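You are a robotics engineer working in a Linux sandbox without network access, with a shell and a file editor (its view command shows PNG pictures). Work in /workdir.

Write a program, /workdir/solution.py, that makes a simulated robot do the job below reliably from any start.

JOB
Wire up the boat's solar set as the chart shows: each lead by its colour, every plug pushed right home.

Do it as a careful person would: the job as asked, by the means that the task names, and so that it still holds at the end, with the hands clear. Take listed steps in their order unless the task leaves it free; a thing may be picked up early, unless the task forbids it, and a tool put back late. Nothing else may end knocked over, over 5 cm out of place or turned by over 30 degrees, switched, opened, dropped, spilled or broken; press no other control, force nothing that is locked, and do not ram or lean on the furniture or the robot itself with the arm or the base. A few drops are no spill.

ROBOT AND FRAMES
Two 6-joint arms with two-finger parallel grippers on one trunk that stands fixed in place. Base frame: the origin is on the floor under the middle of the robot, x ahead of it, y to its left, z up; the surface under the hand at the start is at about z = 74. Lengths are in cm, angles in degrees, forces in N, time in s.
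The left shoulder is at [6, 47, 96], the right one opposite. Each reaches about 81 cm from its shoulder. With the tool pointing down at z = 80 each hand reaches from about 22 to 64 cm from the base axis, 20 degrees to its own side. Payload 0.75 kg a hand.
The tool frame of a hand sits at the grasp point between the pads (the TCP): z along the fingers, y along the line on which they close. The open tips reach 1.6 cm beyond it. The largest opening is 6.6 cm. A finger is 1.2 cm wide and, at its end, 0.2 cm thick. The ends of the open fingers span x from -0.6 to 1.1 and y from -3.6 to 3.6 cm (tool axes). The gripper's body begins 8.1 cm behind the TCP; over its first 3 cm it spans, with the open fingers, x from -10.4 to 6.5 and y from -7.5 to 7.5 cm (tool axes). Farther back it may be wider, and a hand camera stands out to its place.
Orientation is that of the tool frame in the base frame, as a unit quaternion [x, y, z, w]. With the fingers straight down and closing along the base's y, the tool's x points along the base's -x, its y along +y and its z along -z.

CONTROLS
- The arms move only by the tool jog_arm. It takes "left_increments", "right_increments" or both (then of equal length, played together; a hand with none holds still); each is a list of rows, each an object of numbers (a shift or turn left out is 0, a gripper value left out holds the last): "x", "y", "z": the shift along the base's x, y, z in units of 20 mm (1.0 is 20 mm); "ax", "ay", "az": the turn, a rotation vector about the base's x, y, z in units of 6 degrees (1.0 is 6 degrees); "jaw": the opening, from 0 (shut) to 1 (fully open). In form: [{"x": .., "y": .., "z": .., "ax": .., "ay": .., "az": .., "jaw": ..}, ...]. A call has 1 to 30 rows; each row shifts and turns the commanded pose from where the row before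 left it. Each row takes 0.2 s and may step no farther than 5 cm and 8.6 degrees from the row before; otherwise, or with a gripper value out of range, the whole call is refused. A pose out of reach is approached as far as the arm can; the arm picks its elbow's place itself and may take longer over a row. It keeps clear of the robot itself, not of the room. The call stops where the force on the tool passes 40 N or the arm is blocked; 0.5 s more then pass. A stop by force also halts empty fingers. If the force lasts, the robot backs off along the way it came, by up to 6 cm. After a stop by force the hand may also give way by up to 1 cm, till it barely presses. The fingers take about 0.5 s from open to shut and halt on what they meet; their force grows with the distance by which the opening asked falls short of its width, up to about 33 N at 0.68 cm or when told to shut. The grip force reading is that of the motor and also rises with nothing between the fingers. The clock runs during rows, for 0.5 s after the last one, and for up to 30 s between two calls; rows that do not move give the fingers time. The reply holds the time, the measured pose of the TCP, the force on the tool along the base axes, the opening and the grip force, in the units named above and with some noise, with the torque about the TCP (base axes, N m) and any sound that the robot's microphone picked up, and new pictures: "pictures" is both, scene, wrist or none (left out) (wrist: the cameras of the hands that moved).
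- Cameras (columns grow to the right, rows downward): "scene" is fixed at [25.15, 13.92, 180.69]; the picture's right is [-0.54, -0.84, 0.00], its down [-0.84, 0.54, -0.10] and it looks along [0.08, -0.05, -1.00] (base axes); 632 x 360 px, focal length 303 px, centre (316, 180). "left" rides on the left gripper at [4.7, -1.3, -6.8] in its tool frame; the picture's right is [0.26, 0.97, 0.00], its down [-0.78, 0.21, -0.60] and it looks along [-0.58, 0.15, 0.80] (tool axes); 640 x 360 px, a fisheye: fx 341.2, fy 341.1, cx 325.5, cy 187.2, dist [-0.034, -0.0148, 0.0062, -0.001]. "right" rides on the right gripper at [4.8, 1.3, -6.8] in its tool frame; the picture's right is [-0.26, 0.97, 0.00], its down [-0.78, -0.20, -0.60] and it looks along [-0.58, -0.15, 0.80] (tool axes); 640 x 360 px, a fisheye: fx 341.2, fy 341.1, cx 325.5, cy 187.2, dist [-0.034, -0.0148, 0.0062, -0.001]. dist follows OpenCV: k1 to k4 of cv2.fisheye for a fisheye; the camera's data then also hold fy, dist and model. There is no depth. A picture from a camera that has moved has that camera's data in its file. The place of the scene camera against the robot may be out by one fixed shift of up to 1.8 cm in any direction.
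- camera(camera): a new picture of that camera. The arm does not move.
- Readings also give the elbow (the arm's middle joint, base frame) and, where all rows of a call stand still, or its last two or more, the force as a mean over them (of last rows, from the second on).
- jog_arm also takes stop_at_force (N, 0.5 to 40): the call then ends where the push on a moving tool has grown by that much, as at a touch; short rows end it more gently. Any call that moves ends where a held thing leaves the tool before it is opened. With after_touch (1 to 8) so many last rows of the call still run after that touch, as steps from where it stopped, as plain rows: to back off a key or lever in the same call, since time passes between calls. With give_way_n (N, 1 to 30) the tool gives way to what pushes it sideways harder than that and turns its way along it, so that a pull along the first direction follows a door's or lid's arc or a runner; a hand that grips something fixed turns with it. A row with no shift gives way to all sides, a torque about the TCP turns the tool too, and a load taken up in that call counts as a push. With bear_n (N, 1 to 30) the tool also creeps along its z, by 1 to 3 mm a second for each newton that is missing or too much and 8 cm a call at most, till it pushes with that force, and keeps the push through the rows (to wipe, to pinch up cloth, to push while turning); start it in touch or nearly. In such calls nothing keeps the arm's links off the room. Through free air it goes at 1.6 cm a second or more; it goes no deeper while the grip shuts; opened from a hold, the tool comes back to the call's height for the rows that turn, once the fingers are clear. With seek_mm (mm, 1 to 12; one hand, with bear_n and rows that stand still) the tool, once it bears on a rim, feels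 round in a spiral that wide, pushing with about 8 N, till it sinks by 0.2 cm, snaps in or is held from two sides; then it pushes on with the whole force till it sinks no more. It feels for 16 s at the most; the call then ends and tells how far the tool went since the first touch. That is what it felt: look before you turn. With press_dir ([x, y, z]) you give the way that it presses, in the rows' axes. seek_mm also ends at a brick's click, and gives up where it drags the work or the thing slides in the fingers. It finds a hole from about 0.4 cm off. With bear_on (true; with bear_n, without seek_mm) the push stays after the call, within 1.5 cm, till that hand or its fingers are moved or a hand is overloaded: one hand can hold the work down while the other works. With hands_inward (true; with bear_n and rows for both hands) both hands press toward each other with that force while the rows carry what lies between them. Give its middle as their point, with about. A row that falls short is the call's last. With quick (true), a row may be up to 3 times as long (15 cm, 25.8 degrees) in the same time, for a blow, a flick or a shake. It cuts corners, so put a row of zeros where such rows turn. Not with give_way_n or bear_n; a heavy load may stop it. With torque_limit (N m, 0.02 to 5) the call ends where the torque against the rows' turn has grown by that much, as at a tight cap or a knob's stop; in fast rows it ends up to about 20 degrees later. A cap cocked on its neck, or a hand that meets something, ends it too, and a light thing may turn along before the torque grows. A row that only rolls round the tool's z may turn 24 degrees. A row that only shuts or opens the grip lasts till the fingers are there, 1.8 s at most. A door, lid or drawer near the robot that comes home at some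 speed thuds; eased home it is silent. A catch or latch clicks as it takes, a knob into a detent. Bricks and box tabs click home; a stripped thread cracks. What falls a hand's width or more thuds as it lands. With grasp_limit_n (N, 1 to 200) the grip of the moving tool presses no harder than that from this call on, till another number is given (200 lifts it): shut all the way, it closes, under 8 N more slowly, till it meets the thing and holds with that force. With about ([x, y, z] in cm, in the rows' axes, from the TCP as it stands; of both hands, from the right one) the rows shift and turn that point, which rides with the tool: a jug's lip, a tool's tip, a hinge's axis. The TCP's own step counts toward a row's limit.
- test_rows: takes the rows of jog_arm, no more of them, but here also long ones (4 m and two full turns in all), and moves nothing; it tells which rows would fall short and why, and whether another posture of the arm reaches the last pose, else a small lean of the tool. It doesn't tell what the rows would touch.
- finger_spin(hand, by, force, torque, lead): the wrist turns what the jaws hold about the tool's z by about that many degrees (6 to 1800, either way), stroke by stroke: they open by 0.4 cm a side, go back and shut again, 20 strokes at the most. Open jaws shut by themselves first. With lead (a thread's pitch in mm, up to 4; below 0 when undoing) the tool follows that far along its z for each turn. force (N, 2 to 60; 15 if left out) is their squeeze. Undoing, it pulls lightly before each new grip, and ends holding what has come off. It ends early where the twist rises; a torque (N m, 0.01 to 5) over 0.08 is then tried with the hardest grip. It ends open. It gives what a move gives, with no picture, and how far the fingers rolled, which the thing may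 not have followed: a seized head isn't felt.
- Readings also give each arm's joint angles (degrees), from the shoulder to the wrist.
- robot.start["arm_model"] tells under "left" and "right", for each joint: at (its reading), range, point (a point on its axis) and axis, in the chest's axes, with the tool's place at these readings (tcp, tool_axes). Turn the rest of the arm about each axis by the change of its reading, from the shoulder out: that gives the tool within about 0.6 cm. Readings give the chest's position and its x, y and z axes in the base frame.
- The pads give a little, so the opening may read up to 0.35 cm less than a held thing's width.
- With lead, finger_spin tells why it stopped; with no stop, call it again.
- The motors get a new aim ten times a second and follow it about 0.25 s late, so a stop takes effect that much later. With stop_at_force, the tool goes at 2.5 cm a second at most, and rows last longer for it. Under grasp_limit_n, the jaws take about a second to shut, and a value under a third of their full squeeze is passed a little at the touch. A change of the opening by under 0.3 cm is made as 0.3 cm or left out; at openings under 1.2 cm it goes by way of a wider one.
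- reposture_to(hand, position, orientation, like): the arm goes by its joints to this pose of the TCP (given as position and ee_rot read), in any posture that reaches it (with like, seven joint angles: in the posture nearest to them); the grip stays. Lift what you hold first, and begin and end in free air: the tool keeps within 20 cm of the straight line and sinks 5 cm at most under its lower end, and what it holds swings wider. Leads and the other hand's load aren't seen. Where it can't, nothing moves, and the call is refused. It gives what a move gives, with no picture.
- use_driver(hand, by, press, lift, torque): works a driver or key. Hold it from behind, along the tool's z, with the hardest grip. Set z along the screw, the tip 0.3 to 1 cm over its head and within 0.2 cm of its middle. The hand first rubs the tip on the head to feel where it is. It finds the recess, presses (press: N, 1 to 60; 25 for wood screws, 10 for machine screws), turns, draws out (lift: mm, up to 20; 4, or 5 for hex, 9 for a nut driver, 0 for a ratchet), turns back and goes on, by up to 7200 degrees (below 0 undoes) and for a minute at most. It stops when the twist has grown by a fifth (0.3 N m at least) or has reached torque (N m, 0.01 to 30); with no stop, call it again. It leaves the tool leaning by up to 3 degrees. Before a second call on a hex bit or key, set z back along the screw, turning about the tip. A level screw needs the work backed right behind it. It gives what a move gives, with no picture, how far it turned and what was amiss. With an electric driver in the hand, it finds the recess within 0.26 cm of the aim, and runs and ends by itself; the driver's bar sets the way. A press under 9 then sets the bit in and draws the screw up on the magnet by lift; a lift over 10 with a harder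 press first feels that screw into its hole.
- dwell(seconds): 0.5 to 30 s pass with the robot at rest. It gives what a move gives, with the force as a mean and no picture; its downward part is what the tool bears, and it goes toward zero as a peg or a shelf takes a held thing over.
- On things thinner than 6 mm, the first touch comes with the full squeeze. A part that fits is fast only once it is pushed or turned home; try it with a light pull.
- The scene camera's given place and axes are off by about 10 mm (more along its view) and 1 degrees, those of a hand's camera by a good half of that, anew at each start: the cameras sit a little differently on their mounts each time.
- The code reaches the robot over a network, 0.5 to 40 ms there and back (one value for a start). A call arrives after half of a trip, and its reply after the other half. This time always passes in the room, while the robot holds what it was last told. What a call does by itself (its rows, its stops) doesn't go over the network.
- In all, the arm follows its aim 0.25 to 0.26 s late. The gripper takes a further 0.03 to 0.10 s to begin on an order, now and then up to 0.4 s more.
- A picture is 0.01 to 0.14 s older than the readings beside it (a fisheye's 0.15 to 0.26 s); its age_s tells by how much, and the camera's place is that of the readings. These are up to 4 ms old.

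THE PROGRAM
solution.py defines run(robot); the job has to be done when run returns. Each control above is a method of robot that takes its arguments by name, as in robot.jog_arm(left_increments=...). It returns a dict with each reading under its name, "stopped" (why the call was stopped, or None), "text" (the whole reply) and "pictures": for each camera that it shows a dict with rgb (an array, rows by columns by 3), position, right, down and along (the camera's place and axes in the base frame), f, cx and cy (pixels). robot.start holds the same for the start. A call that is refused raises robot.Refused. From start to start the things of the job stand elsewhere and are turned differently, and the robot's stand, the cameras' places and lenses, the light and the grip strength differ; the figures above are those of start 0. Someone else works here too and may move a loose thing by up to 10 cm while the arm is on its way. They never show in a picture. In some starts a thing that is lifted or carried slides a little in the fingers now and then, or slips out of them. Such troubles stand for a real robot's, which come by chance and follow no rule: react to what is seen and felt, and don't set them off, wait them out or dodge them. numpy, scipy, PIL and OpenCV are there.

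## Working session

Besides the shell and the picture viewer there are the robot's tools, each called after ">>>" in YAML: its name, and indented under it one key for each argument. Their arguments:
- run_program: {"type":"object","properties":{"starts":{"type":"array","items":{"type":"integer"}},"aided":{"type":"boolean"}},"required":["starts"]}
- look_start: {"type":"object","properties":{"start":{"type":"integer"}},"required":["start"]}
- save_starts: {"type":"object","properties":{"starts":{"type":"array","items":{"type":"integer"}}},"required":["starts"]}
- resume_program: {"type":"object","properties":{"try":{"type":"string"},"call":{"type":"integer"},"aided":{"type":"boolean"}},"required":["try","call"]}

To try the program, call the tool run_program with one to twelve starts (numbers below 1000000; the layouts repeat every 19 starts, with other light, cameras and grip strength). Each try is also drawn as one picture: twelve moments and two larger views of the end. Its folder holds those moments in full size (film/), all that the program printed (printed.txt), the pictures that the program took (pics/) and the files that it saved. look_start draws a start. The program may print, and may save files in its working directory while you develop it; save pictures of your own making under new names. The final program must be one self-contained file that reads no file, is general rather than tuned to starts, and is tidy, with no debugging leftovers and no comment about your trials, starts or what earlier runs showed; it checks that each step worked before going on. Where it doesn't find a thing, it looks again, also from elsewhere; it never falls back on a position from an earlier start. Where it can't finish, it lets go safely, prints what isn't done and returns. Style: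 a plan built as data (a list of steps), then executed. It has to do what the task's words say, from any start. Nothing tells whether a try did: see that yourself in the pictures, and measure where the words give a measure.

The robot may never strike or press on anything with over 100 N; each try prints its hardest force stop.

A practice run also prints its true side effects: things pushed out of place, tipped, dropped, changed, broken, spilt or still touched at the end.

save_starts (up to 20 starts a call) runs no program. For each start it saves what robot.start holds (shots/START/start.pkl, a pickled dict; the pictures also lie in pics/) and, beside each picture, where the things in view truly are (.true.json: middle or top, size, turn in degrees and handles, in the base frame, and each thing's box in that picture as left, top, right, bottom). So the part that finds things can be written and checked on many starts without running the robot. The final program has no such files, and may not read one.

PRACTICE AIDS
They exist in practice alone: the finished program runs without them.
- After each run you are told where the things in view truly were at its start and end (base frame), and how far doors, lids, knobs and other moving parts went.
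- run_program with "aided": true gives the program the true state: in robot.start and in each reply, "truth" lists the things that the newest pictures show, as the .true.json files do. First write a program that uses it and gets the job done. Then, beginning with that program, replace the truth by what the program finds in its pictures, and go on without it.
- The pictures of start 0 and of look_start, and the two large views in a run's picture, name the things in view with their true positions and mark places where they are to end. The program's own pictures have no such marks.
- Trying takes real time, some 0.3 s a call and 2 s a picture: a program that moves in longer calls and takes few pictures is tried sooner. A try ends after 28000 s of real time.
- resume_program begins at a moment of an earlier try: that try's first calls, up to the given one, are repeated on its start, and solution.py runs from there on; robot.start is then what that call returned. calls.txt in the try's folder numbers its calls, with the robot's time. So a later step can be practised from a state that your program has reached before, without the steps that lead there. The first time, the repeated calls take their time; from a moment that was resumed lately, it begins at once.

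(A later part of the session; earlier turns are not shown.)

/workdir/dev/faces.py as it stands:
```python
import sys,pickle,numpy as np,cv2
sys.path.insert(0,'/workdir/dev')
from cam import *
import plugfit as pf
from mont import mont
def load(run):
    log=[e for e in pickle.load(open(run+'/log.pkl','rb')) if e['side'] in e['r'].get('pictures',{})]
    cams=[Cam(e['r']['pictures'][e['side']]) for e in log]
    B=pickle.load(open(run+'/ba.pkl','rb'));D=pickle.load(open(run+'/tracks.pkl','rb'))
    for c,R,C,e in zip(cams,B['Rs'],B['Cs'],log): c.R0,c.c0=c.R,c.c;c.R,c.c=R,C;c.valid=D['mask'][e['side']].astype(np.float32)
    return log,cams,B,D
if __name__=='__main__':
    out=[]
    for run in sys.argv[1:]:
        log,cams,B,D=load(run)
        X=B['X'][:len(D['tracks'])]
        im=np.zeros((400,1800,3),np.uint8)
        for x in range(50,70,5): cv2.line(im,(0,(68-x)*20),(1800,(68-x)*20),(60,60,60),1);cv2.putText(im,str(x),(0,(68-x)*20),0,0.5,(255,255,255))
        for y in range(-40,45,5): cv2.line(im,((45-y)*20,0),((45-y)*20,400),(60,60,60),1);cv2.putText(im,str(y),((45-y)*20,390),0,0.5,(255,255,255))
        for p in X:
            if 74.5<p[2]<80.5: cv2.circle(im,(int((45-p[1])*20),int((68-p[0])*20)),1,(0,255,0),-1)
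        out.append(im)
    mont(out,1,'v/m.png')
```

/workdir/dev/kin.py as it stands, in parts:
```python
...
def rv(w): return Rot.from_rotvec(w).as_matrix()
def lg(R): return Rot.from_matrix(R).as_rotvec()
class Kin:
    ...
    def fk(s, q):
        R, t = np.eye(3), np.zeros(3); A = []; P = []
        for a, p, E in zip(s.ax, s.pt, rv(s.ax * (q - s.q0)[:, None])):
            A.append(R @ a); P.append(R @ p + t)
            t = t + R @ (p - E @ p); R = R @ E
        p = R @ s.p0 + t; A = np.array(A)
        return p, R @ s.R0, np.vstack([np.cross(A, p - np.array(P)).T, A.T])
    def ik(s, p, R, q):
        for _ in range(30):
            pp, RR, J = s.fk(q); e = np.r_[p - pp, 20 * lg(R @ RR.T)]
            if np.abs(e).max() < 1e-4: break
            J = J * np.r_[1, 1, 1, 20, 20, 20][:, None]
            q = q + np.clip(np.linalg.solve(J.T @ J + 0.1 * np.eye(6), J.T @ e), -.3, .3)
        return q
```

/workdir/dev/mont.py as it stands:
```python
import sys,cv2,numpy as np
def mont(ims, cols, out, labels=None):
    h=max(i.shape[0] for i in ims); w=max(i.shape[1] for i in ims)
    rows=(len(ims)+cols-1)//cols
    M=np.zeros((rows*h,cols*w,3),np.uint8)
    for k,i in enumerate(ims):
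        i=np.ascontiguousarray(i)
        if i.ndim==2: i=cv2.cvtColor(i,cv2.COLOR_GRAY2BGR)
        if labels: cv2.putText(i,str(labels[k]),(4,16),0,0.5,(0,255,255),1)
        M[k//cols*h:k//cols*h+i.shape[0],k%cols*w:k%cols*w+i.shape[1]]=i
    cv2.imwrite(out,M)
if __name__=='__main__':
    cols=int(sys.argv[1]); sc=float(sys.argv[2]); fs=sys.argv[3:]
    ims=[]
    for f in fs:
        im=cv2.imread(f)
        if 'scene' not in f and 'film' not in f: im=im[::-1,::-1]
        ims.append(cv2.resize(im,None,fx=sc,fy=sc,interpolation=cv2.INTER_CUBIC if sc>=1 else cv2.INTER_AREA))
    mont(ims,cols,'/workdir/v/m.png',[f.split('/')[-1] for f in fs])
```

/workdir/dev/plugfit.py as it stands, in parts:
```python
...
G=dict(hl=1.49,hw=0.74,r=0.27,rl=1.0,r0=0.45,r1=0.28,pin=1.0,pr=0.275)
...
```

View /workdir/v/m.png

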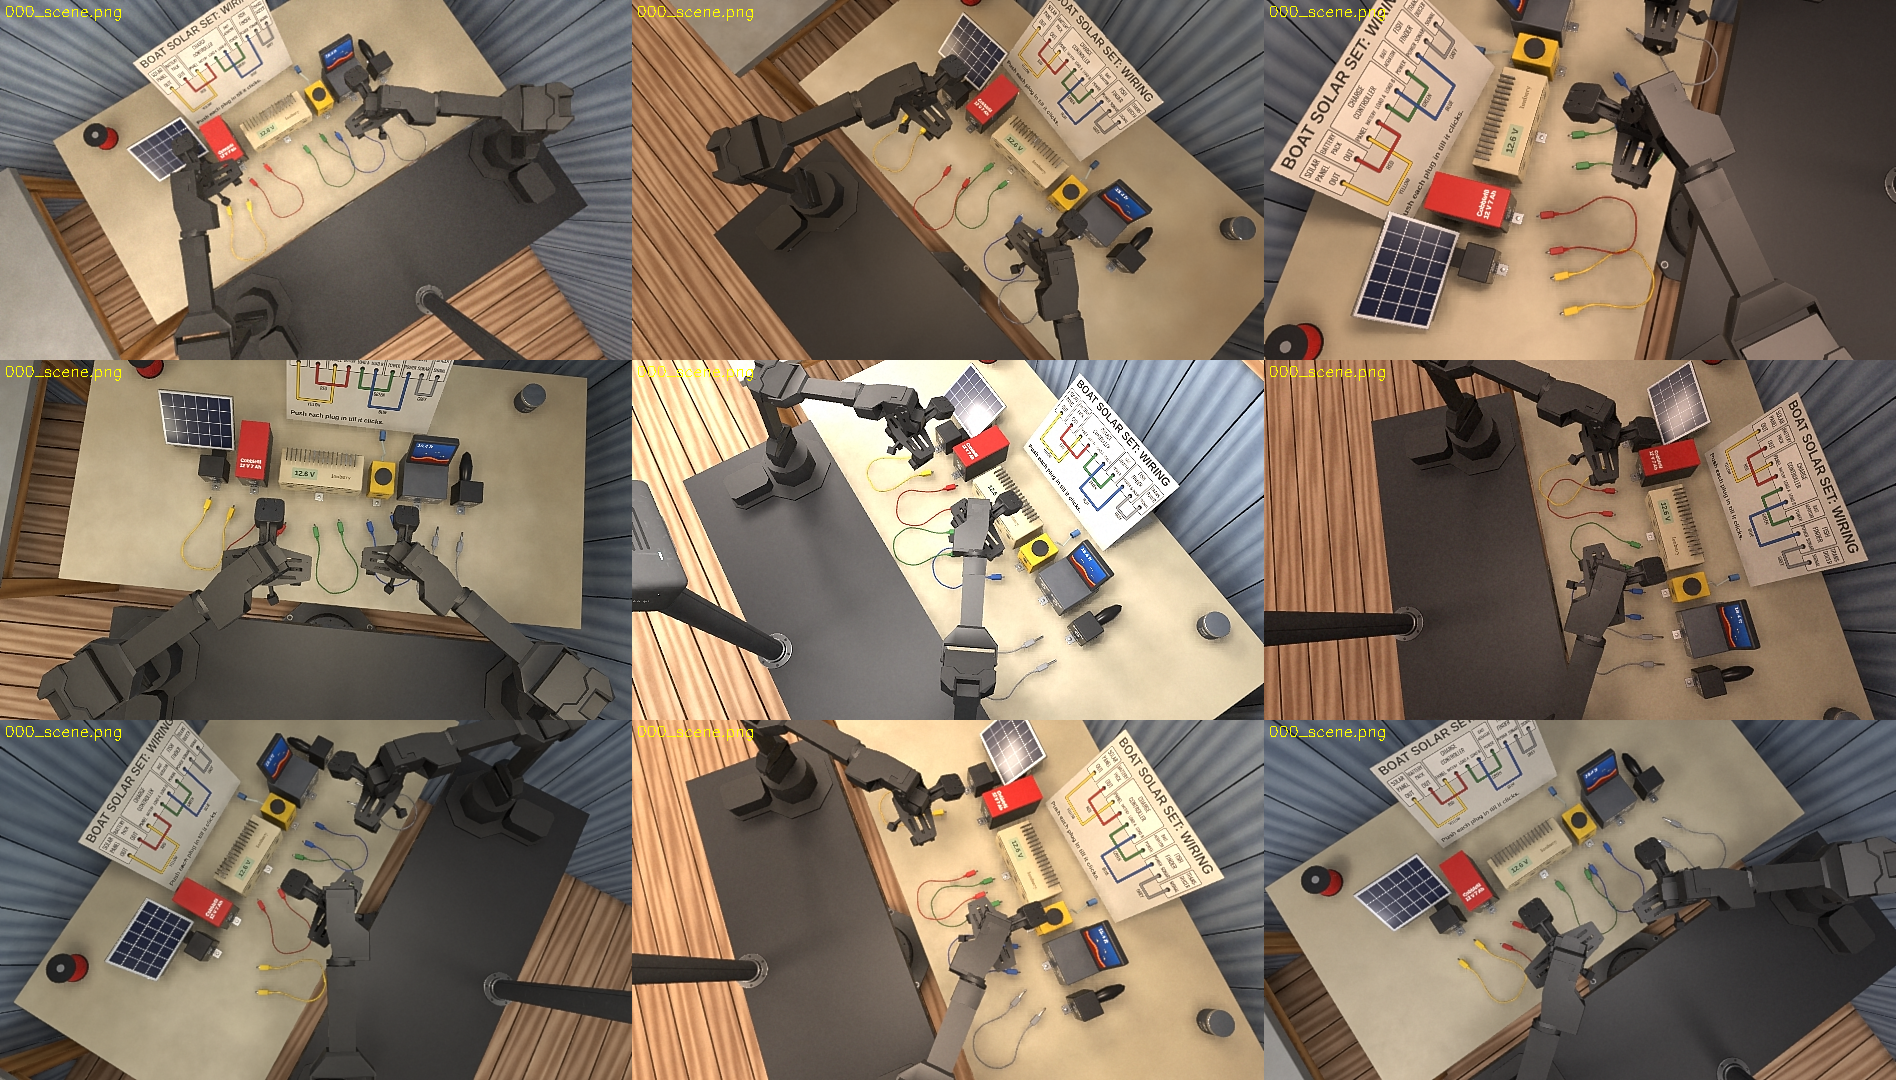

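```bash
cd /workdir; python3 dev/mont.py 3 1 runs/006_start0/pics/{008,014,016,018,024,029}_left.png runs/004_start0/pics/{002,008,014}_left.png; cp v/m.png v/m1.png; ls runs/004_start0/pics/*right.png | head -30; python3 - <<'E'
import json,glob,numpy as np
for s in range(19):
    T={}
    for f in glob.glob(f'shots/{s}/pics/*.true.json'):
        for t in json.load(open(f))['things']:
            T[(t['name'],tuple(t['centre']))]=t
    out=[]
    for (n,c),t in sorted(T.items(),key=lambda x:-x[0][1][1]):
        if 'plug' in n: out.append('%s(%.0f,%.0f,%d)'%(n[:2] if n[:3]!='gre' else n[:4],c[0],c[1],t['yaw']+90))
    oth=[(n,c,t.get('yaw')) for (n,c),t in T.items() if 'controller' in n.lower()]
    print(s,' '.join(out),oth)
print(sorted({k[0] for k in T}))
E
```

```text
runs/004_start0/pics/000_right.png
runs/004_start0/pics/033_right.png
runs/004_start0/pics/035_right.png
runs/004_start0/pics/036_right.png
runs/004_start0/pics/037_right.png
runs/004_start0/pics/039_right.png
runs/004_start0/pics/040_right.png
runs/004_start0/pics/041_right.png
runs/004_start0/pics/042_right.png
runs/004_start0/pics/044_right.png
runs/004_start0/pics/045_right.png
runs/004_start0/pics/046_right.png
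runs/004_start0/pics/048_right.png
runs/004_start0/pics/049_right.png
runs/004_start0/pics/050_right.png
runs/004_start0/pics/052_right.png
runs/004_start0/pics/053_right.png
runs/004_start0/pics/054_right.png
runs/004_start0/pics/056_right.png
runs/004_start0/pics/057_right.png
runs/004_start0/pics/058_right.png
runs/004_start0/pics/060_right.png
runs/004_start0/pics/061_right.png
0 ye(38,41,-18) ye(36,34,-18) re(42,28,13) re(44,22,13) gree(42,6,8) gree(42,-1,8) bl(40,-6,6) bl(41,-13,7) grey(37,-20,9) grey(38,-28,9) []
1 ye(42,52,11) ye(43,45,11) re(39,29,12) re(40,22,12) gree(49,21,-7) gree(48,14,-7) bl(44,2,11) bl(45,-4,10) grey(41,-16,-20) grey(38,-23,-22) []
2 ye(38,40,30) ye(42,34,26) re(44,29,24) re(48,22,21) gree(43,9,22) gree(46,3,20) bl(45,-8,-32) bl(40,-13,-36) grey(38,-24,-26) grey(35,-31,-26) []
3 ye(48,42,-14) ye(46,35,-16) re(47,26,-27) re(43,20,-28) gree(43,10,17) gree(45,3,17) bl(46,-5,22) bl(49,-12,22) grey(45,-24,-7) grey(44,-32,-7) []
4 ye(43,36,-16) ye(41,29,-16) re(45,21,-16) re(43,14,-16) gree(38,8,-28) gree(35,1,-29) bl(45,-5,-29) bl(41,-11,-29) grey(39,-32,-6) grey(39,-39,-6) []
5 ye(36,40,20) ye(39,33,22) re(40,26,-17) re(38,20,-19) gree(44,9,-32) gree(40,2,-32) bl(41,-5,-19) bl(39,-11,-19) grey(42,-18,-13) grey(40,-25,-13) []
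6 ye(40,34,10) ye(41,27,10) re(49,23,-30) re(45,17,-30) gree(42,9,12) gree(44,2,12) bl(48,-14,-24) bl(45,-20,-24) grey(40,-28,21) grey(42,-35,21) []
7 ye(52,44,-32) ye(48,38,-32) re(45,20,22) re(48,13,15) gree(41,4,-2) gree(44,-3,-3) bl(35,-8,18) bl(37,-15,18) grey(45,-22,-22) grey(42,-28,-22) []
8 ye(48,37,7) ye(49,30,4) re(44,23,-12) re(44,16,-9) gree(41,7,27) gree(44,1,27) bl(39,-14,24) bl(42,-20,22) grey(43,-26,-19) grey(40,-32,-29) []
9 ye(48,44,-19) ye(46,37,-19) re(47,22,-13) re(45,15,-13) gree(50,6,-7) gree(49,-1,-7) bl(42,-6,-13) bl(41,-13,-13) grey(47,-26,-35) grey(43,-32,-35) []
10 ye(40,40,6) ye(40,32,6) re(41,23,-2) re(40,15,-2) gree(41,11,29) gree(44,4,29) bl(45,-13,8) bl(46,-20,8) grey(44,-31,23) grey(47,-38,23) []
11 ye(36,33,28) ye(39,27,28) re(50,11,-30) re(46,5,-30) gree(45,-1,15) gree(47,-8,15) bl(47,-13,5) bl(47,-20,0) grey(40,-33,6) grey(40,-40,6) []
12 ye(44,34,-15) ye(43,27,-15) re(44,5,0) gree(48,1,-4) re(44,-2,0) gree(47,-6,-2) bl(47,-20,-26) bl(44,-26,-26) grey(42,-34,25) grey(46,-40,25) []
13 ye(33,28,29) ye(37,22,30) re(38,17,1) re(38,10,0) gree(42,0,-31) gree(38,-6,-31) bl(42,-22,3) bl(42,-30,1) grey(43,-37,-24) grey(39,-41,-22) []
14 ye(45,34,-6) ye(45,27,-6) re(43,18,31) re(47,12,31) gree(43,-3,-1) gree(43,-10,-1) bl(46,-18,9) bl(47,-25,9) grey(43,-33,-25) grey(40,-40,-27) []
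15 ye(45,45,16) ye(47,38,16) re(42,32,31) re(46,25,31) gree(48,8,6) gree(46,-1,-8) bl(46,-3,1) bl(49,-10,-1) grey(41,-25,28) grey(44,-32,28) []
16 ye(46,41,-25) ye(44,34,-25) re(45,26,-28) re(42,20,-28) gree(48,11,-7) gree(47,4,-7) bl(40,-7,-19) bl(37,-14,-19) grey(47,-16,-1) grey(47,-24,-1) []
17 ye(43,43,4) ye(44,36,3) re(43,30,-13) re(42,24,-13) gree(49,6,14) gree(51,-1,14) bl(44,-6,-22) bl(41,-13,-23) grey(47,-22,-17) grey(45,-29,-17) []
18 ye(47,39,-25) ye(44,33,-25) re(39,18,38) re(43,13,37) gree(38,-3,-26) gree(36,-10,-28) bl(37,-19,34) bl(43,-26,34) grey(42,-33,-18) grey(39,-39,-18) []
['blue lead', 'blue plug', 'green lead', 'green plug', 'grey lead', 'grey plug', 'red lead', 'red plug', 'yellow lead', 'yellow plug']
```

View /workdir/v/m1.png

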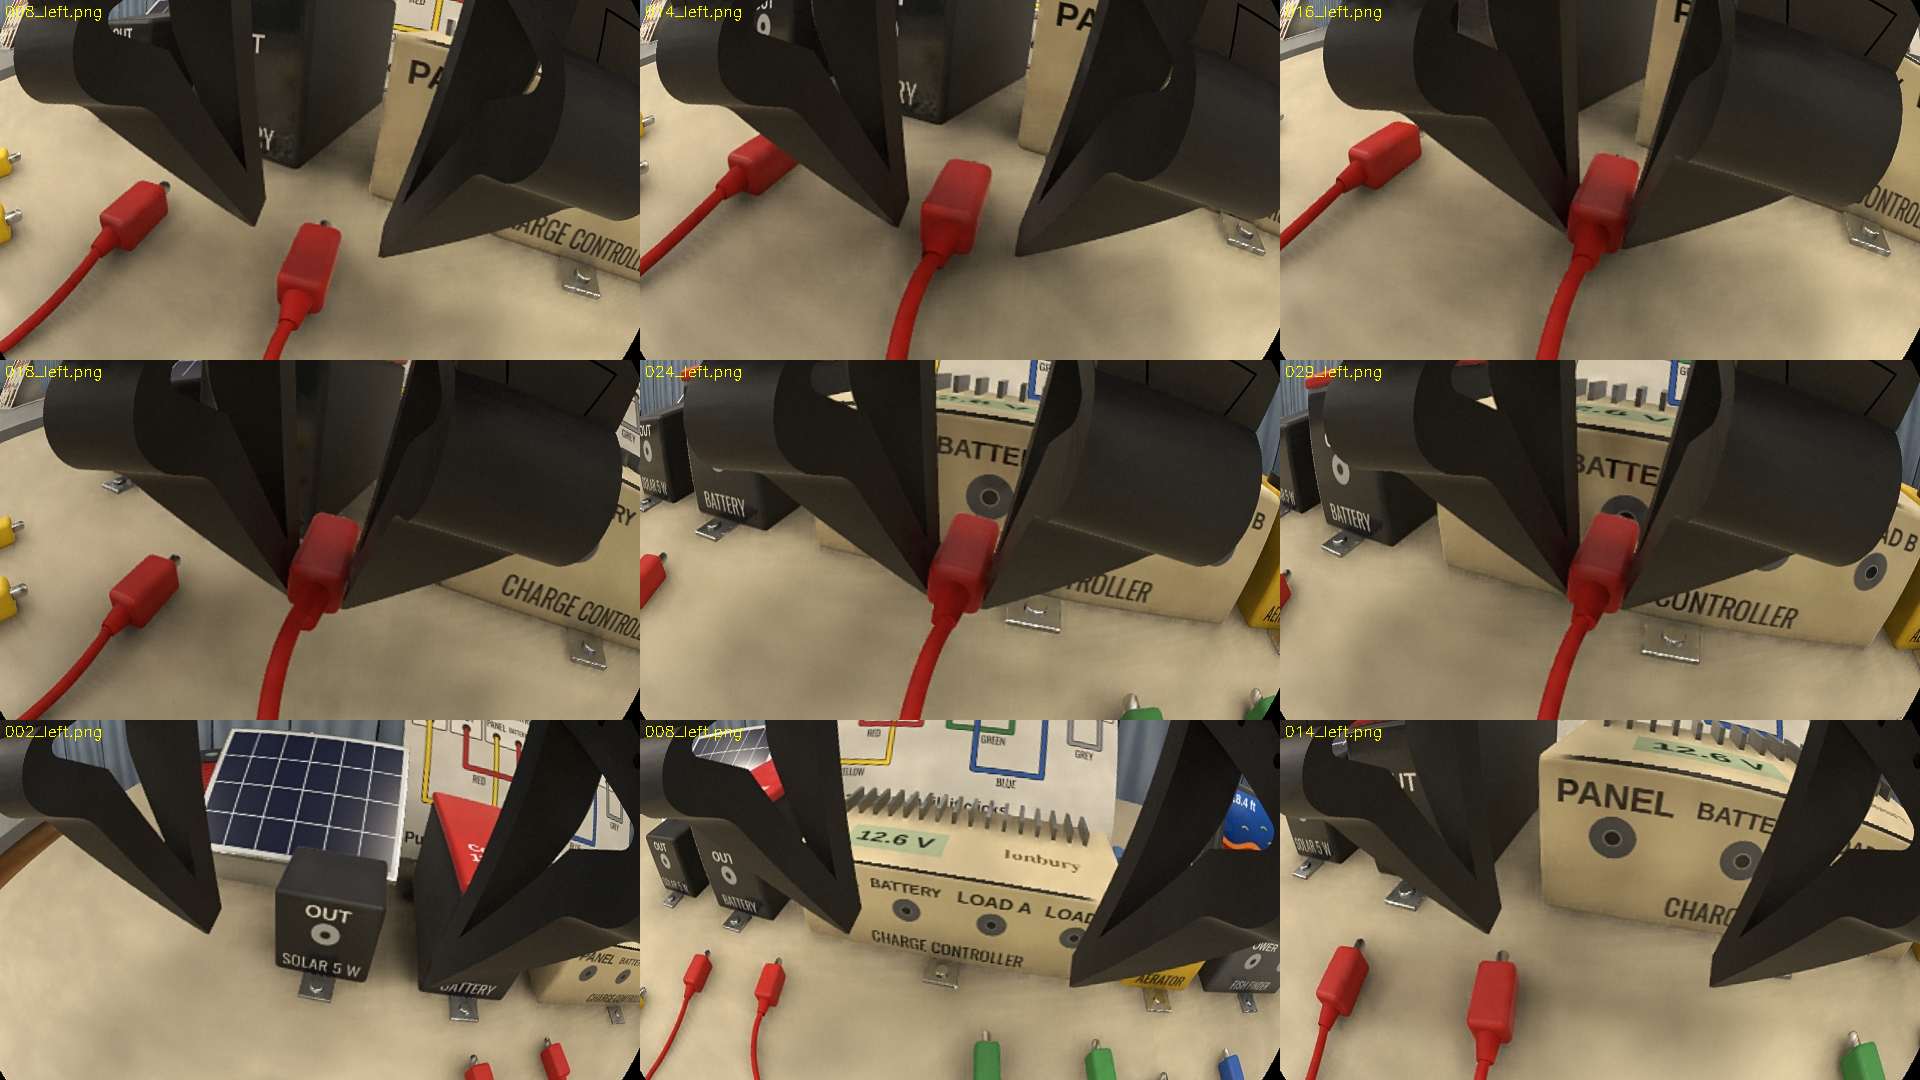

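```bash
cd /workdir; cat > dev/dq.py <<'E'
import sys,pickle
sys.path.insert(0,'/workdir/dev')
from kin import *
import faces
from scipy.optimize import least_squares
np.set_printoptions(suppress=True,linewidth=200,precision=2)
for run,st in(('runs/004_start0',0),('runs/004_start9',9)):
    log,cams,B,D=faces.load(run)
    S=pickle.load(open(f'shots/{st}/start.pkl','rb'))
    dat={}
    for side in('left','right'):
        K=Kin(S,side);L=[]
        for e,c in zip(log,cams):
            if e['side']!=side: continue
            r=e['r']
            if side+'_position' not in r: continue
            p=np.array(r[side+'_position']);R=Rot.from_quat(r[side+'_ee_rot']).as_matrix()
            q=K.ik(p,R,np.radians(r[side+'_joint angles'])[K.u])
            L.append((q,R.T@(c.c0-p),R.T@c.R0,c.c,c.R))
        dat[side]=(K,L)
        print(side,len(L),'mount',np.mean([l[1] for l in L],0),np.std([l[1] for l in L],0))
    def res(x,out=None):
        o=[];G=x[24:]
        for i,side in enumerate(dat):
            K,L=dat[side];v=x[12*i:12*i+12];E=[]
            for q,m,M,c,Rc in L:
                p,R,_=K.fk(q+np.radians(v[:6]))
                cc=p+R@(m+v[6:9]);RR=R@rv(np.radians(v[9:]))@M
                c2=(c-[45,0,74])*(1+G[6]/100);c2=rv(np.radians(G[3:6]))@c2+[45,0,74]+G[:3]
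                E.append(np.r_[(cc-c2)/0.1,np.degrees(lg(RR@(rv(np.radians(G[3:6]))@Rc).T))/0.3])
            E=np.array(E)
            if out: print(side,'dq',v[:6],'mount',v[6:9],v[9:],'rms',E.std(0)*[.1,.1,.1,.3,.3,.3],'max',np.abs(E).max(0)*[.1,.1,.1,.3,.3,.3])
            o+=[E.ravel(),v/([2]*6+[.4]*3+[.5]*3)]
        return np.concatenate(o+[G/[.3,.3,.2,.3,.3,.3,.5]])
    x=least_squares(res,np.zeros(31),loss='soft_l1').x;res(x,1);print('gauge',x[24:])
E
python3 dev/dq.py; python3 dev/mont.py 5 0.6 shots/{0,1,2,3,4,5,6,7,8,9,10,11,12,13,14,15,16,17,18}/pics/000_right.png shots/{1,4,7,10,13,16}/pics/000_left.png
```

```text
left 22 mount [ 4.81 -1.27 -6.81] [0.02 0.02 0.02]
right 22 mount [ 4.69  1.25 -6.68] [0.02 0.02 0.02]
left dq [-0.32  0.1   0.17  0.81 -1.41 -3.87] mount [ 0.03  0.22 -0.31] [ 0.08 -0.11  0.09] rms [0.04 0.03 0.05 0.06 0.21 0.07] max [0.14 0.09 0.17 0.16 0.85 0.22]
right dq [ 1.04  0.01  0.09 -3.01 -0.77 -0.1 ] mount [ 0.58  0.24 -0.86] [-0.13  0.05 -0.02] rms [0.11 0.08 0.13 0.18 0.13 0.06] max [0.49 0.37 0.52 0.82 0.43 0.18]
gauge [ 0.27 -0.13 -0.1   0.01  0.1   0.02  0.1 ]
left 22 mount [ 4.75 -1.31 -6.79] [0.02 0.02 0.01]
right 22 mount [ 4.76  1.32 -6.72] [0.02 0.02 0.02]
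left dq [ 0.76 -0.39  0.12 -1.31 -1.26  0.66] mount [ 0.11 -0.1   0.18] [ 0.24  0.3  -0.03] rms [0.16 0.04 0.33 0.06 0.75 0.09] max [0.72 0.08 1.55 0.17 3.52 0.31]
right dq [-0.2  -0.19 -0.22  0.51 -0.12  1.28] mount [ 0.26  0.08 -0.1 ] [ 0.13 -0.61  0.07] rms [0.06 0.04 0.04 0.09 0.07 0.06] max [0.21 0.14 0.15 0.33 0.18 0.14]
gauge [ 0.33 -0.02  0.11  0.03 -0.02 -0.09 -0.37]
```

View /workdir/v/m.png

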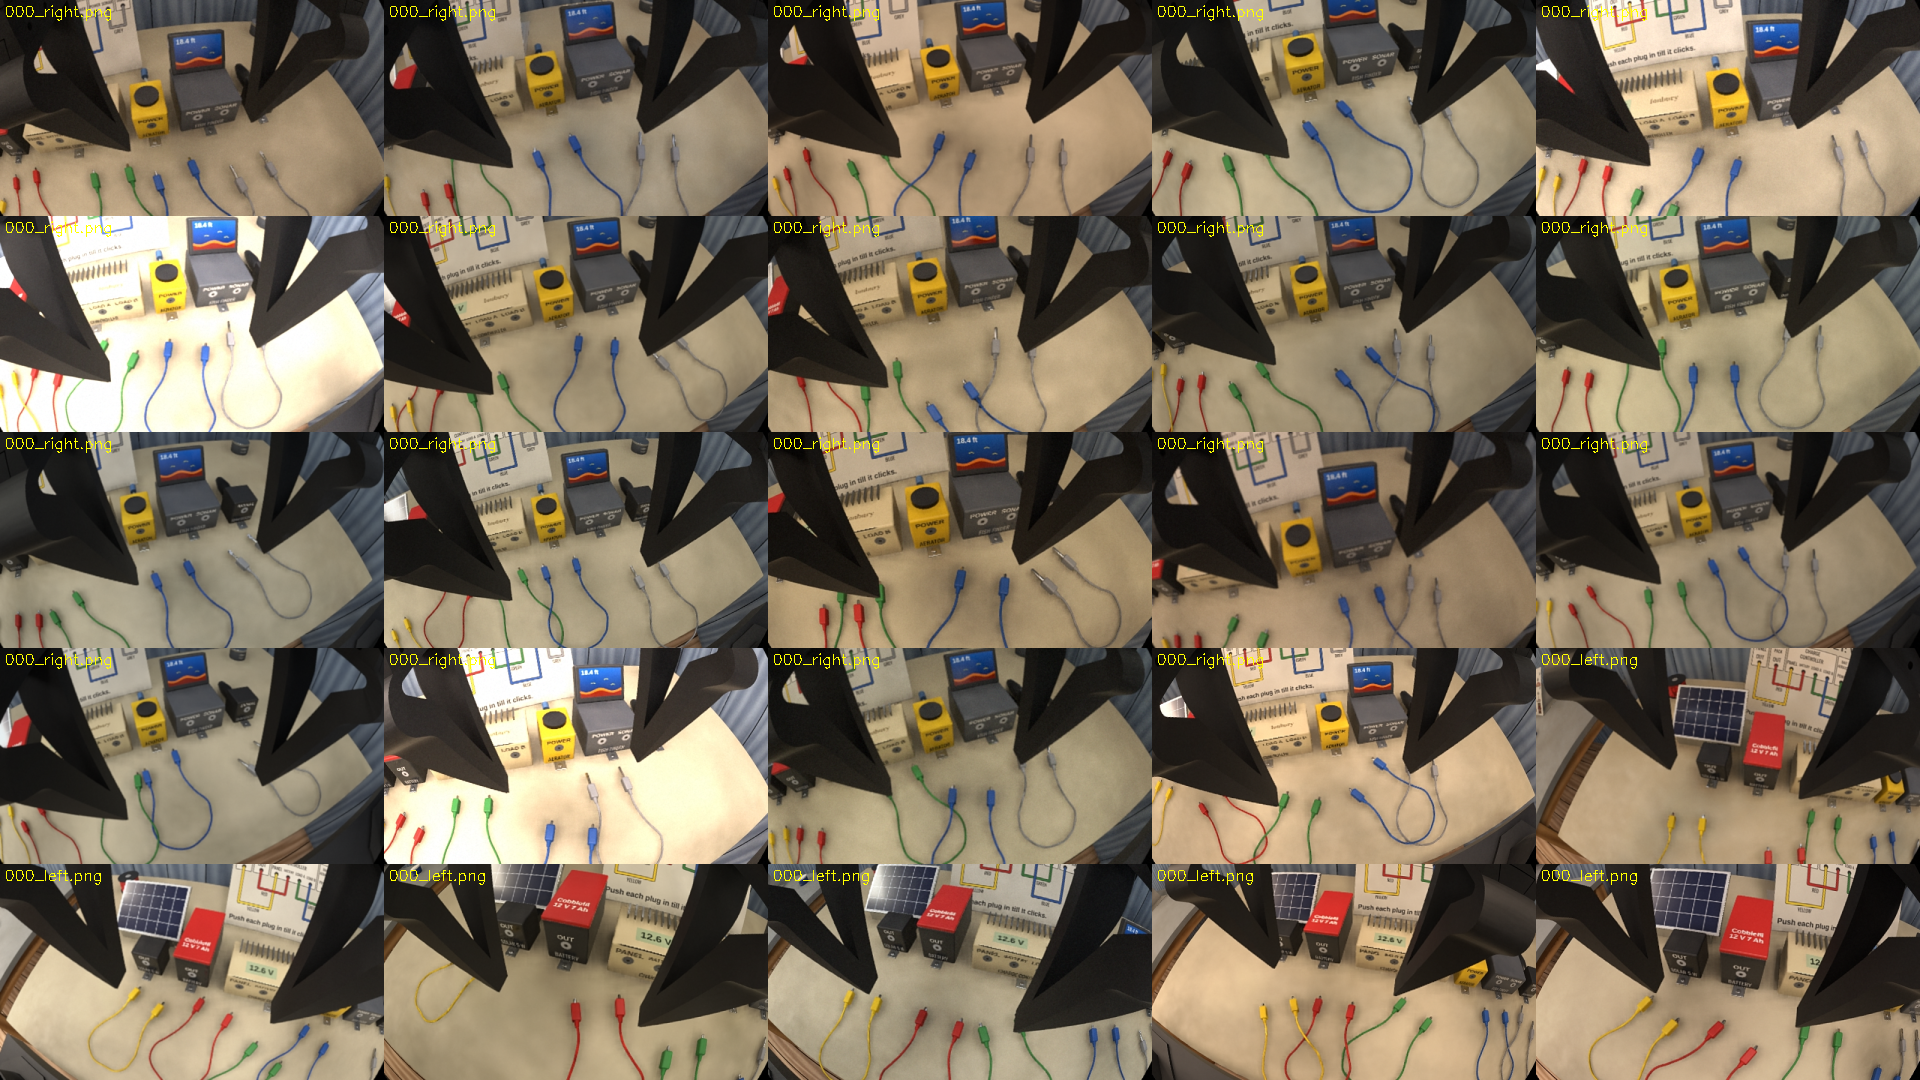

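```bash
cd /workdir; cat > dev/cols.py <<'E'
import json,cv2,numpy as np
from mont import mont
np.set_printoptions(suppress=True,linewidth=200,precision=2)
crops=[]
for s in range(19):
  for side in('left','right'):
    im=cv2.imread(f'shots/{s}/pics/000_{side}.png')[...,::-1]
    T=json.load(open(f'shots/{s}/pics/000_{side}.true.json'))['things']
    o={}
    for t in T:
        if 'plug' in t['name'] and 'box' in t:
            l,tp,r,b=t['box']
            if min(l,tp)<12 or r>628 or b>348: continue
            cx,cy=(l+r)//2,(tp+b)//2
            if 'grey' in t['name']:
                if 20<cx<620 and 30<cy<330: crops.append(cv2.resize(im[cy-30:cy+30,cx-20:cx+20][::-1,::-1,::-1],None,fx=4,fy=4,interpolation=cv2.INTER_CUBIC))
                cy-=3
            bg=np.median(im[tp-10:b+10,l-10:r+10].reshape(-1,3),0)
            o[t['name'][:-5]]=(np.median(im[cy-2:cy+3,cx-2:cx+3].reshape(-1,3),0),bg)
    print(s,side[0],' '.join('%s %d,%d,%d/%d,%d,%d'%(k[:2]+k[-1],*v[0],*v[1]) for k,v in o.items()))
mont(crops,12,'v/m.png')
E
python3 dev/cols.py
```

```text
0 l red 204,72,64/183,162,129
0 r red 178,43,34/172,145,113 grn 70,123,61/159,138,108 ble 49,76,129/141,123,100 gry 127,117,110/164,143,115
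1 l yew 210,164,29/161,140,106 grn 63,114,53/159,138,103 ble 43,64,107/145,129,104
1 r red 170,46,39/163,143,117 ble 42,70,130/126,116,105 gry 124,121,124/153,140,121
2 l yew 238,186,36/191,164,122 red 164,41,34/160,132,102 grn 65,107,52/157,148,110 ble 49,76,127/154,132,107 gry 147,134,126/186,161,127
2 r red 158,35,27/159,131,100 grn 75,119,61/141,131,95 ble 54,74,120/139,116,93 gry 144,130,120/179,151,119
3 l yew 228,203,56/179,166,131 red 170,50,43/158,144,117 grn 62,115,60/144,139,109 ble 36,58,93/131,127,116 gry 133,134,131/168,160,136
3 r red 148,42,33/165,148,119 grn 74,119,62/112,128,84 ble 46,79,142/145,133,111 gry 101,95,88/146,137,118
4 l yew 233,191,43/185,166,129 red 213,64,57/197,175,144 grn 94,159,91/203,186,155 ble 51,86,150/171,155,126
4 r yew 188,137,24/216,189,154 red 236,67,59/225,191,158 ble 64,96,164/177,156,133 gry 137,128,117/213,189,158
5 l yew 202,160,39/152,133,101 red 176,64,60/160,139,115 grn 55,101,52/131,115,94 ble 33,56,104/124,108,91 gry 115,108,107/145,129,107
5 r yew 255,252,82/255,254,234 red 251,106,94/254,252,230 grn 129,226,127/254,254,224 ble 95,145,251/253,234,211 gry 250,238,239/255,253,225
6 l yew 243,205,43/173,156,120 red 176,47,43/169,152,121 grn 71,124,71/156,146,116 ble 42,79,141/152,142,118 gry 103,99,92/168,156,126
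6 r yew 179,139,28/177,156,120 red 119,34,26/143,115,91 grn 70,123,63/161,146,114 ble 51,83,144/146,130,109 gry 99,91,82/155,141,118
7 l red 185,58,49/159,136,104 grn 72,127,65/166,151,116
7 r red 149,37,28/148,119,90 grn 73,127,64/162,143,109 ble 68,93,148/154,135,109 gry 132,123,115/152,136,110
8 l yew 228,175,30/183,156,114 red 226,68,59/197,165,126 grn 86,142,76/187,165,125 ble 59,91,154/174,154,126
8 r red 144,34,26/160,141,111 grn 62,116,58/134,122,95 ble 44,73,130/126,113,98 gry 126,122,120/142,129,108
9 l yew 255,209,45/212,182,132 red 226,63,52/209,175,134 grn 80,144,68/196,171,128 ble 57,90,147/181,158,124
9 r red 193,53,43/195,175,137 grn 72,137,65/142,138,102 ble 50,83,140/141,129,106 gry 138,135,127/163,150,121
10 l yew 216,179,43/167,155,123 red 162,45,40/141,125,103 grn 43,39,32/94,118,75 ble 36,62,110/146,138,119
10 r red 143,44,39/142,133,111 grn 64,126,68/166,158,135 ble 42,71,130/126,120,109 gry 86,84,79/136,131,112
11 l yew 214,172,38/171,152,114 red 199,60,50/179,157,125 grn 80,137,73/168,152,121 gry 122,116,109/167,151,123
11 r yew 222,184,53/183,168,135 red 155,72,55/163,137,111 grn 72,134,70/166,153,123 ble 52,84,146/151,139,115 gry 137,133,128/162,150,126
12 l yew 211,156,27/170,139,91 red 197,49,38/168,125,91 grn 62,108,49/142,123,87 ble 35,56,90/136,113,84
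12 r red 192,52,41/164,133,99 grn 40,61,31/139,123,90 ble 42,68,113/129,111,92 gry 102,91,78/167,145,110
13 l yew 231,177,35/184,155,111 red 194,50,42/175,142,108 grn 82,140,69/200,171,133 ble 52,76,122/158,136,107 gry 130,118,110/164,140,108
13 r grn 67,115,56/172,145,112 ble 44,65,112/129,108,87 gry 118,107,101/144,122,96
14 l yew 232,183,40/189,164,125 red 180,46,39/168,141,109 grn 63,114,57/159,140,110 ble 44,75,120/158,139,111
14 r yew 170,132,22/177,156,124 red 160,37,29/159,137,109 grn 63,112,59/144,129,102 ble 46,73,126/143,128,106 gry 123,117,114/151,135,110
15 l yew 231,189,41/178,160,127 red 164,40,35/152,131,107 grn 63,107,57/82,100,87 ble 49,74,122/84,97,96
15 r red 147,46,41/134,104,87 grn 65,127,68/149,142,126 ble 45,83,153/153,143,124 gry 121,116,103/166,156,134
16 l yew 212,165,38/168,145,109 red 203,71,64/185,155,126 grn 71,126,63/182,158,127 gry 132,121,115/161,139,113
16 r red 251,97,86/255,254,229 grn 125,218,115/254,253,216 ble 89,124,206/213,185,161 gry 230,213,208/254,244,203
17 l yew 185,147,23/134,117,85 red 154,46,38/143,124,96 grn 51,94,46/122,108,82 ble 46,69,112/126,113,91 gry 112,106,100/144,129,101
17 r yew 151,117,16/153,137,104 red 157,44,36/162,147,114 grn 66,121,63/127,117,88 ble 49,77,131/137,126,106 gry 126,124,117/151,138,114
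18 l yew 185,150,32/138,123,80 red 142,39,34/126,107,84 grn 62,110,58/146,133,105 ble 44,63,108/144,131,105
18 r yew 186,135,19/205,173,130 red 185,50,42/183,152,117 grn 78,129,66/182,156,120 ble 71,104,171/207,176,140 gry 173,156,147/196,169,139
```

View /workdir/v/m.png

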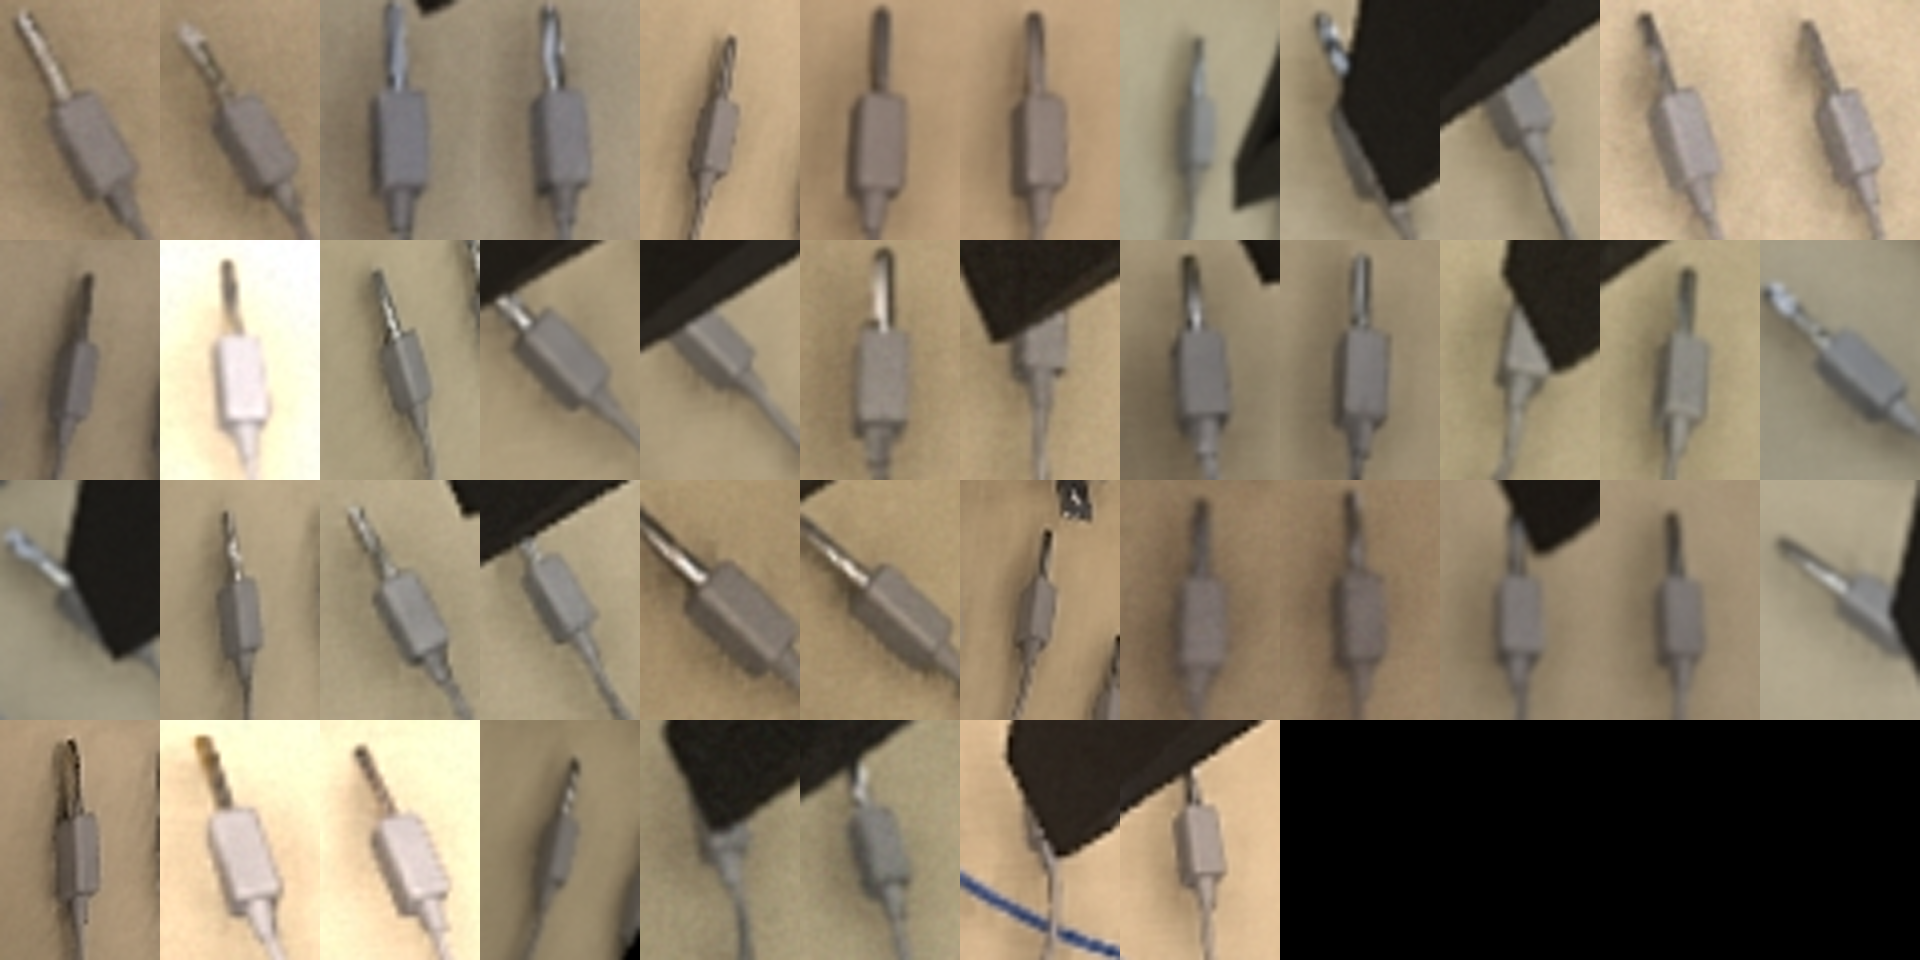

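```bash
cd /workdir; head -c 1500 runs/006_start0/calls.txt; cat > dev/tips0.py <<'E'
import pickle,cv2,numpy as np
from cam import *
from mont import mont
np.set_printoptions(suppress=True,linewidth=200,precision=2)
out=[]
for run in('runs/004_start0','runs/004_start9'):
    log=pickle.load(open(run+'/log.pkl','rb'))
    for side in('left','right'):
        ims=[e['r']['pictures'][side]['rgb'] for e in log if side in e['r'].get('pictures',{})]
        m=np.percentile(np.array(ims),80,axis=0).astype(np.uint8)
        c=(m[70:230,170:490][::-1,::-1,::-1]/255.)**.55*255
        out.append(cv2.resize(c.astype(np.uint8),None,fx=3,fy=3,interpolation=cv2.INTER_CUBIC))
for k in('008','018'):
    m=cv2.imread(f'runs/006_start0/pics/{k}_left.png');c=(m[70:230,170:490][::-1,::-1]/255.)**.55*255
    out.append(cv2.resize(c.astype(np.uint8),None,fx=3,fy=3,interpolation=cv2.INTER_CUBIC))
mont(out,2,'v/m.png')
E
python3 dev/tips0.py; python3 -c "
import pickle
s=pickle.load(open('shots/0/start.pkl','rb'));print(s.keys());print(s['arm_model']['left']['range'],s['arm_model']['left']['point']);print({k:v for k,v in s['pictures']['left'].items() if k!='rgb'})"
```

```text
1 3.5 s jog_arm
2 7.0 s jog_arm
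3 7.9 s jog_arm
4 8.8 s jog_arm
5 9.5 s jog_arm
6 10.3 s jog_arm
7 10.3 s camera
8 11.2 s jog_arm
9 11.9 s jog_arm
10 12.6 s jog_arm
11 13.4 s jog_arm
12 13.4 s camera
13 14.9 s jog_arm
14 14.9 s camera
15 15.9 s jog_arm
16 15.9 s camera
17 17.4 s jog_arm
18 18.1 s jog_arm
19 18.9 s jog_arm
20 19.6 s jog_arm
21 19.6 s camera
22 20.3 s jog_arm
23 21.0 s jog_arm
24 21.8 s jog_arm
25 22.5 s jog_arm
26 22.5 s camera
27 23.2 s jog_arm
28 23.9 s jog_arm
29 24.9 s jog_arm
30 25.6 s jog_arm
31 25.6 s camera
32 26.3 s jog_arm
33 26.4 s camera
34 27.1 s jog_arm
35 27.8 s jog_arm
36 27.8 s camera
37 28.6 s jog_arm
38 29.3 s jog_arm
39 29.3 s camera
40 30.0 s jog_arm
41 30.7 s jog_arm
42 30.8 s camera
43 31.5 s jog_arm
44 32.2 s jog_arm
45 32.2 s camera
46 33.0 s jog_arm
47 33.7 s jog_arm
48 33.7 s camera
49 34.4 s jog_arm
50 35.1 s jog_arm
51 35.2 s camera
52 35.9 s jog_arm
53 36.6 s jog_arm
54 36.6 s camera
dict_keys(['stopped', 'text', 'time', 'left_position', 'left_ee_rot', 'left_force', 'left_torque', 'left_opening', 'left_grip_force', 'left_joint angles', 'left_elbow', 'right_position', 'right_ee_rot', 'right_force', 'right_torque', 'right_opening', 'right_grip_force', 'right_joint angles', 'right_elbow', 'chest position', 'chest axes', 'pictures', 'arm_model'])
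[[-175.0, 175.0], [-104.0, 70.0], [0.0, 0.0], [2.0, 178.0], [-175.0, 175.0], [-105.0, 126.0], [-175.0, 175.0]] [[6.0, 47.0, -4.8], [6.0, 47.0, 0.0], [6.0, 47.0, 0.0], [12.86, 43.97, 29.65], [31.14, 35.88, 30.19], [40.29, 31.84, 30.45], [40.07, 31.92, 19.98]]
{'position': array([ 35.23,  30.68, 113.36]), 'right': array([-0.2552,  0.9669,  0.0128]), 'down': array([0.7879, 0.2001, 0.5824]), 'along': array([ 0.5605,  0.1587, -0.8128]), 'f': 341.2, 'cx': 325.5, 'cy': 187.2, 'fy': 341.1, 'dist': array([-0.034 , -0.0148,  0.0062, -0.001 ]), 'model': 'fisheye', 'age_s': 0.167}
```

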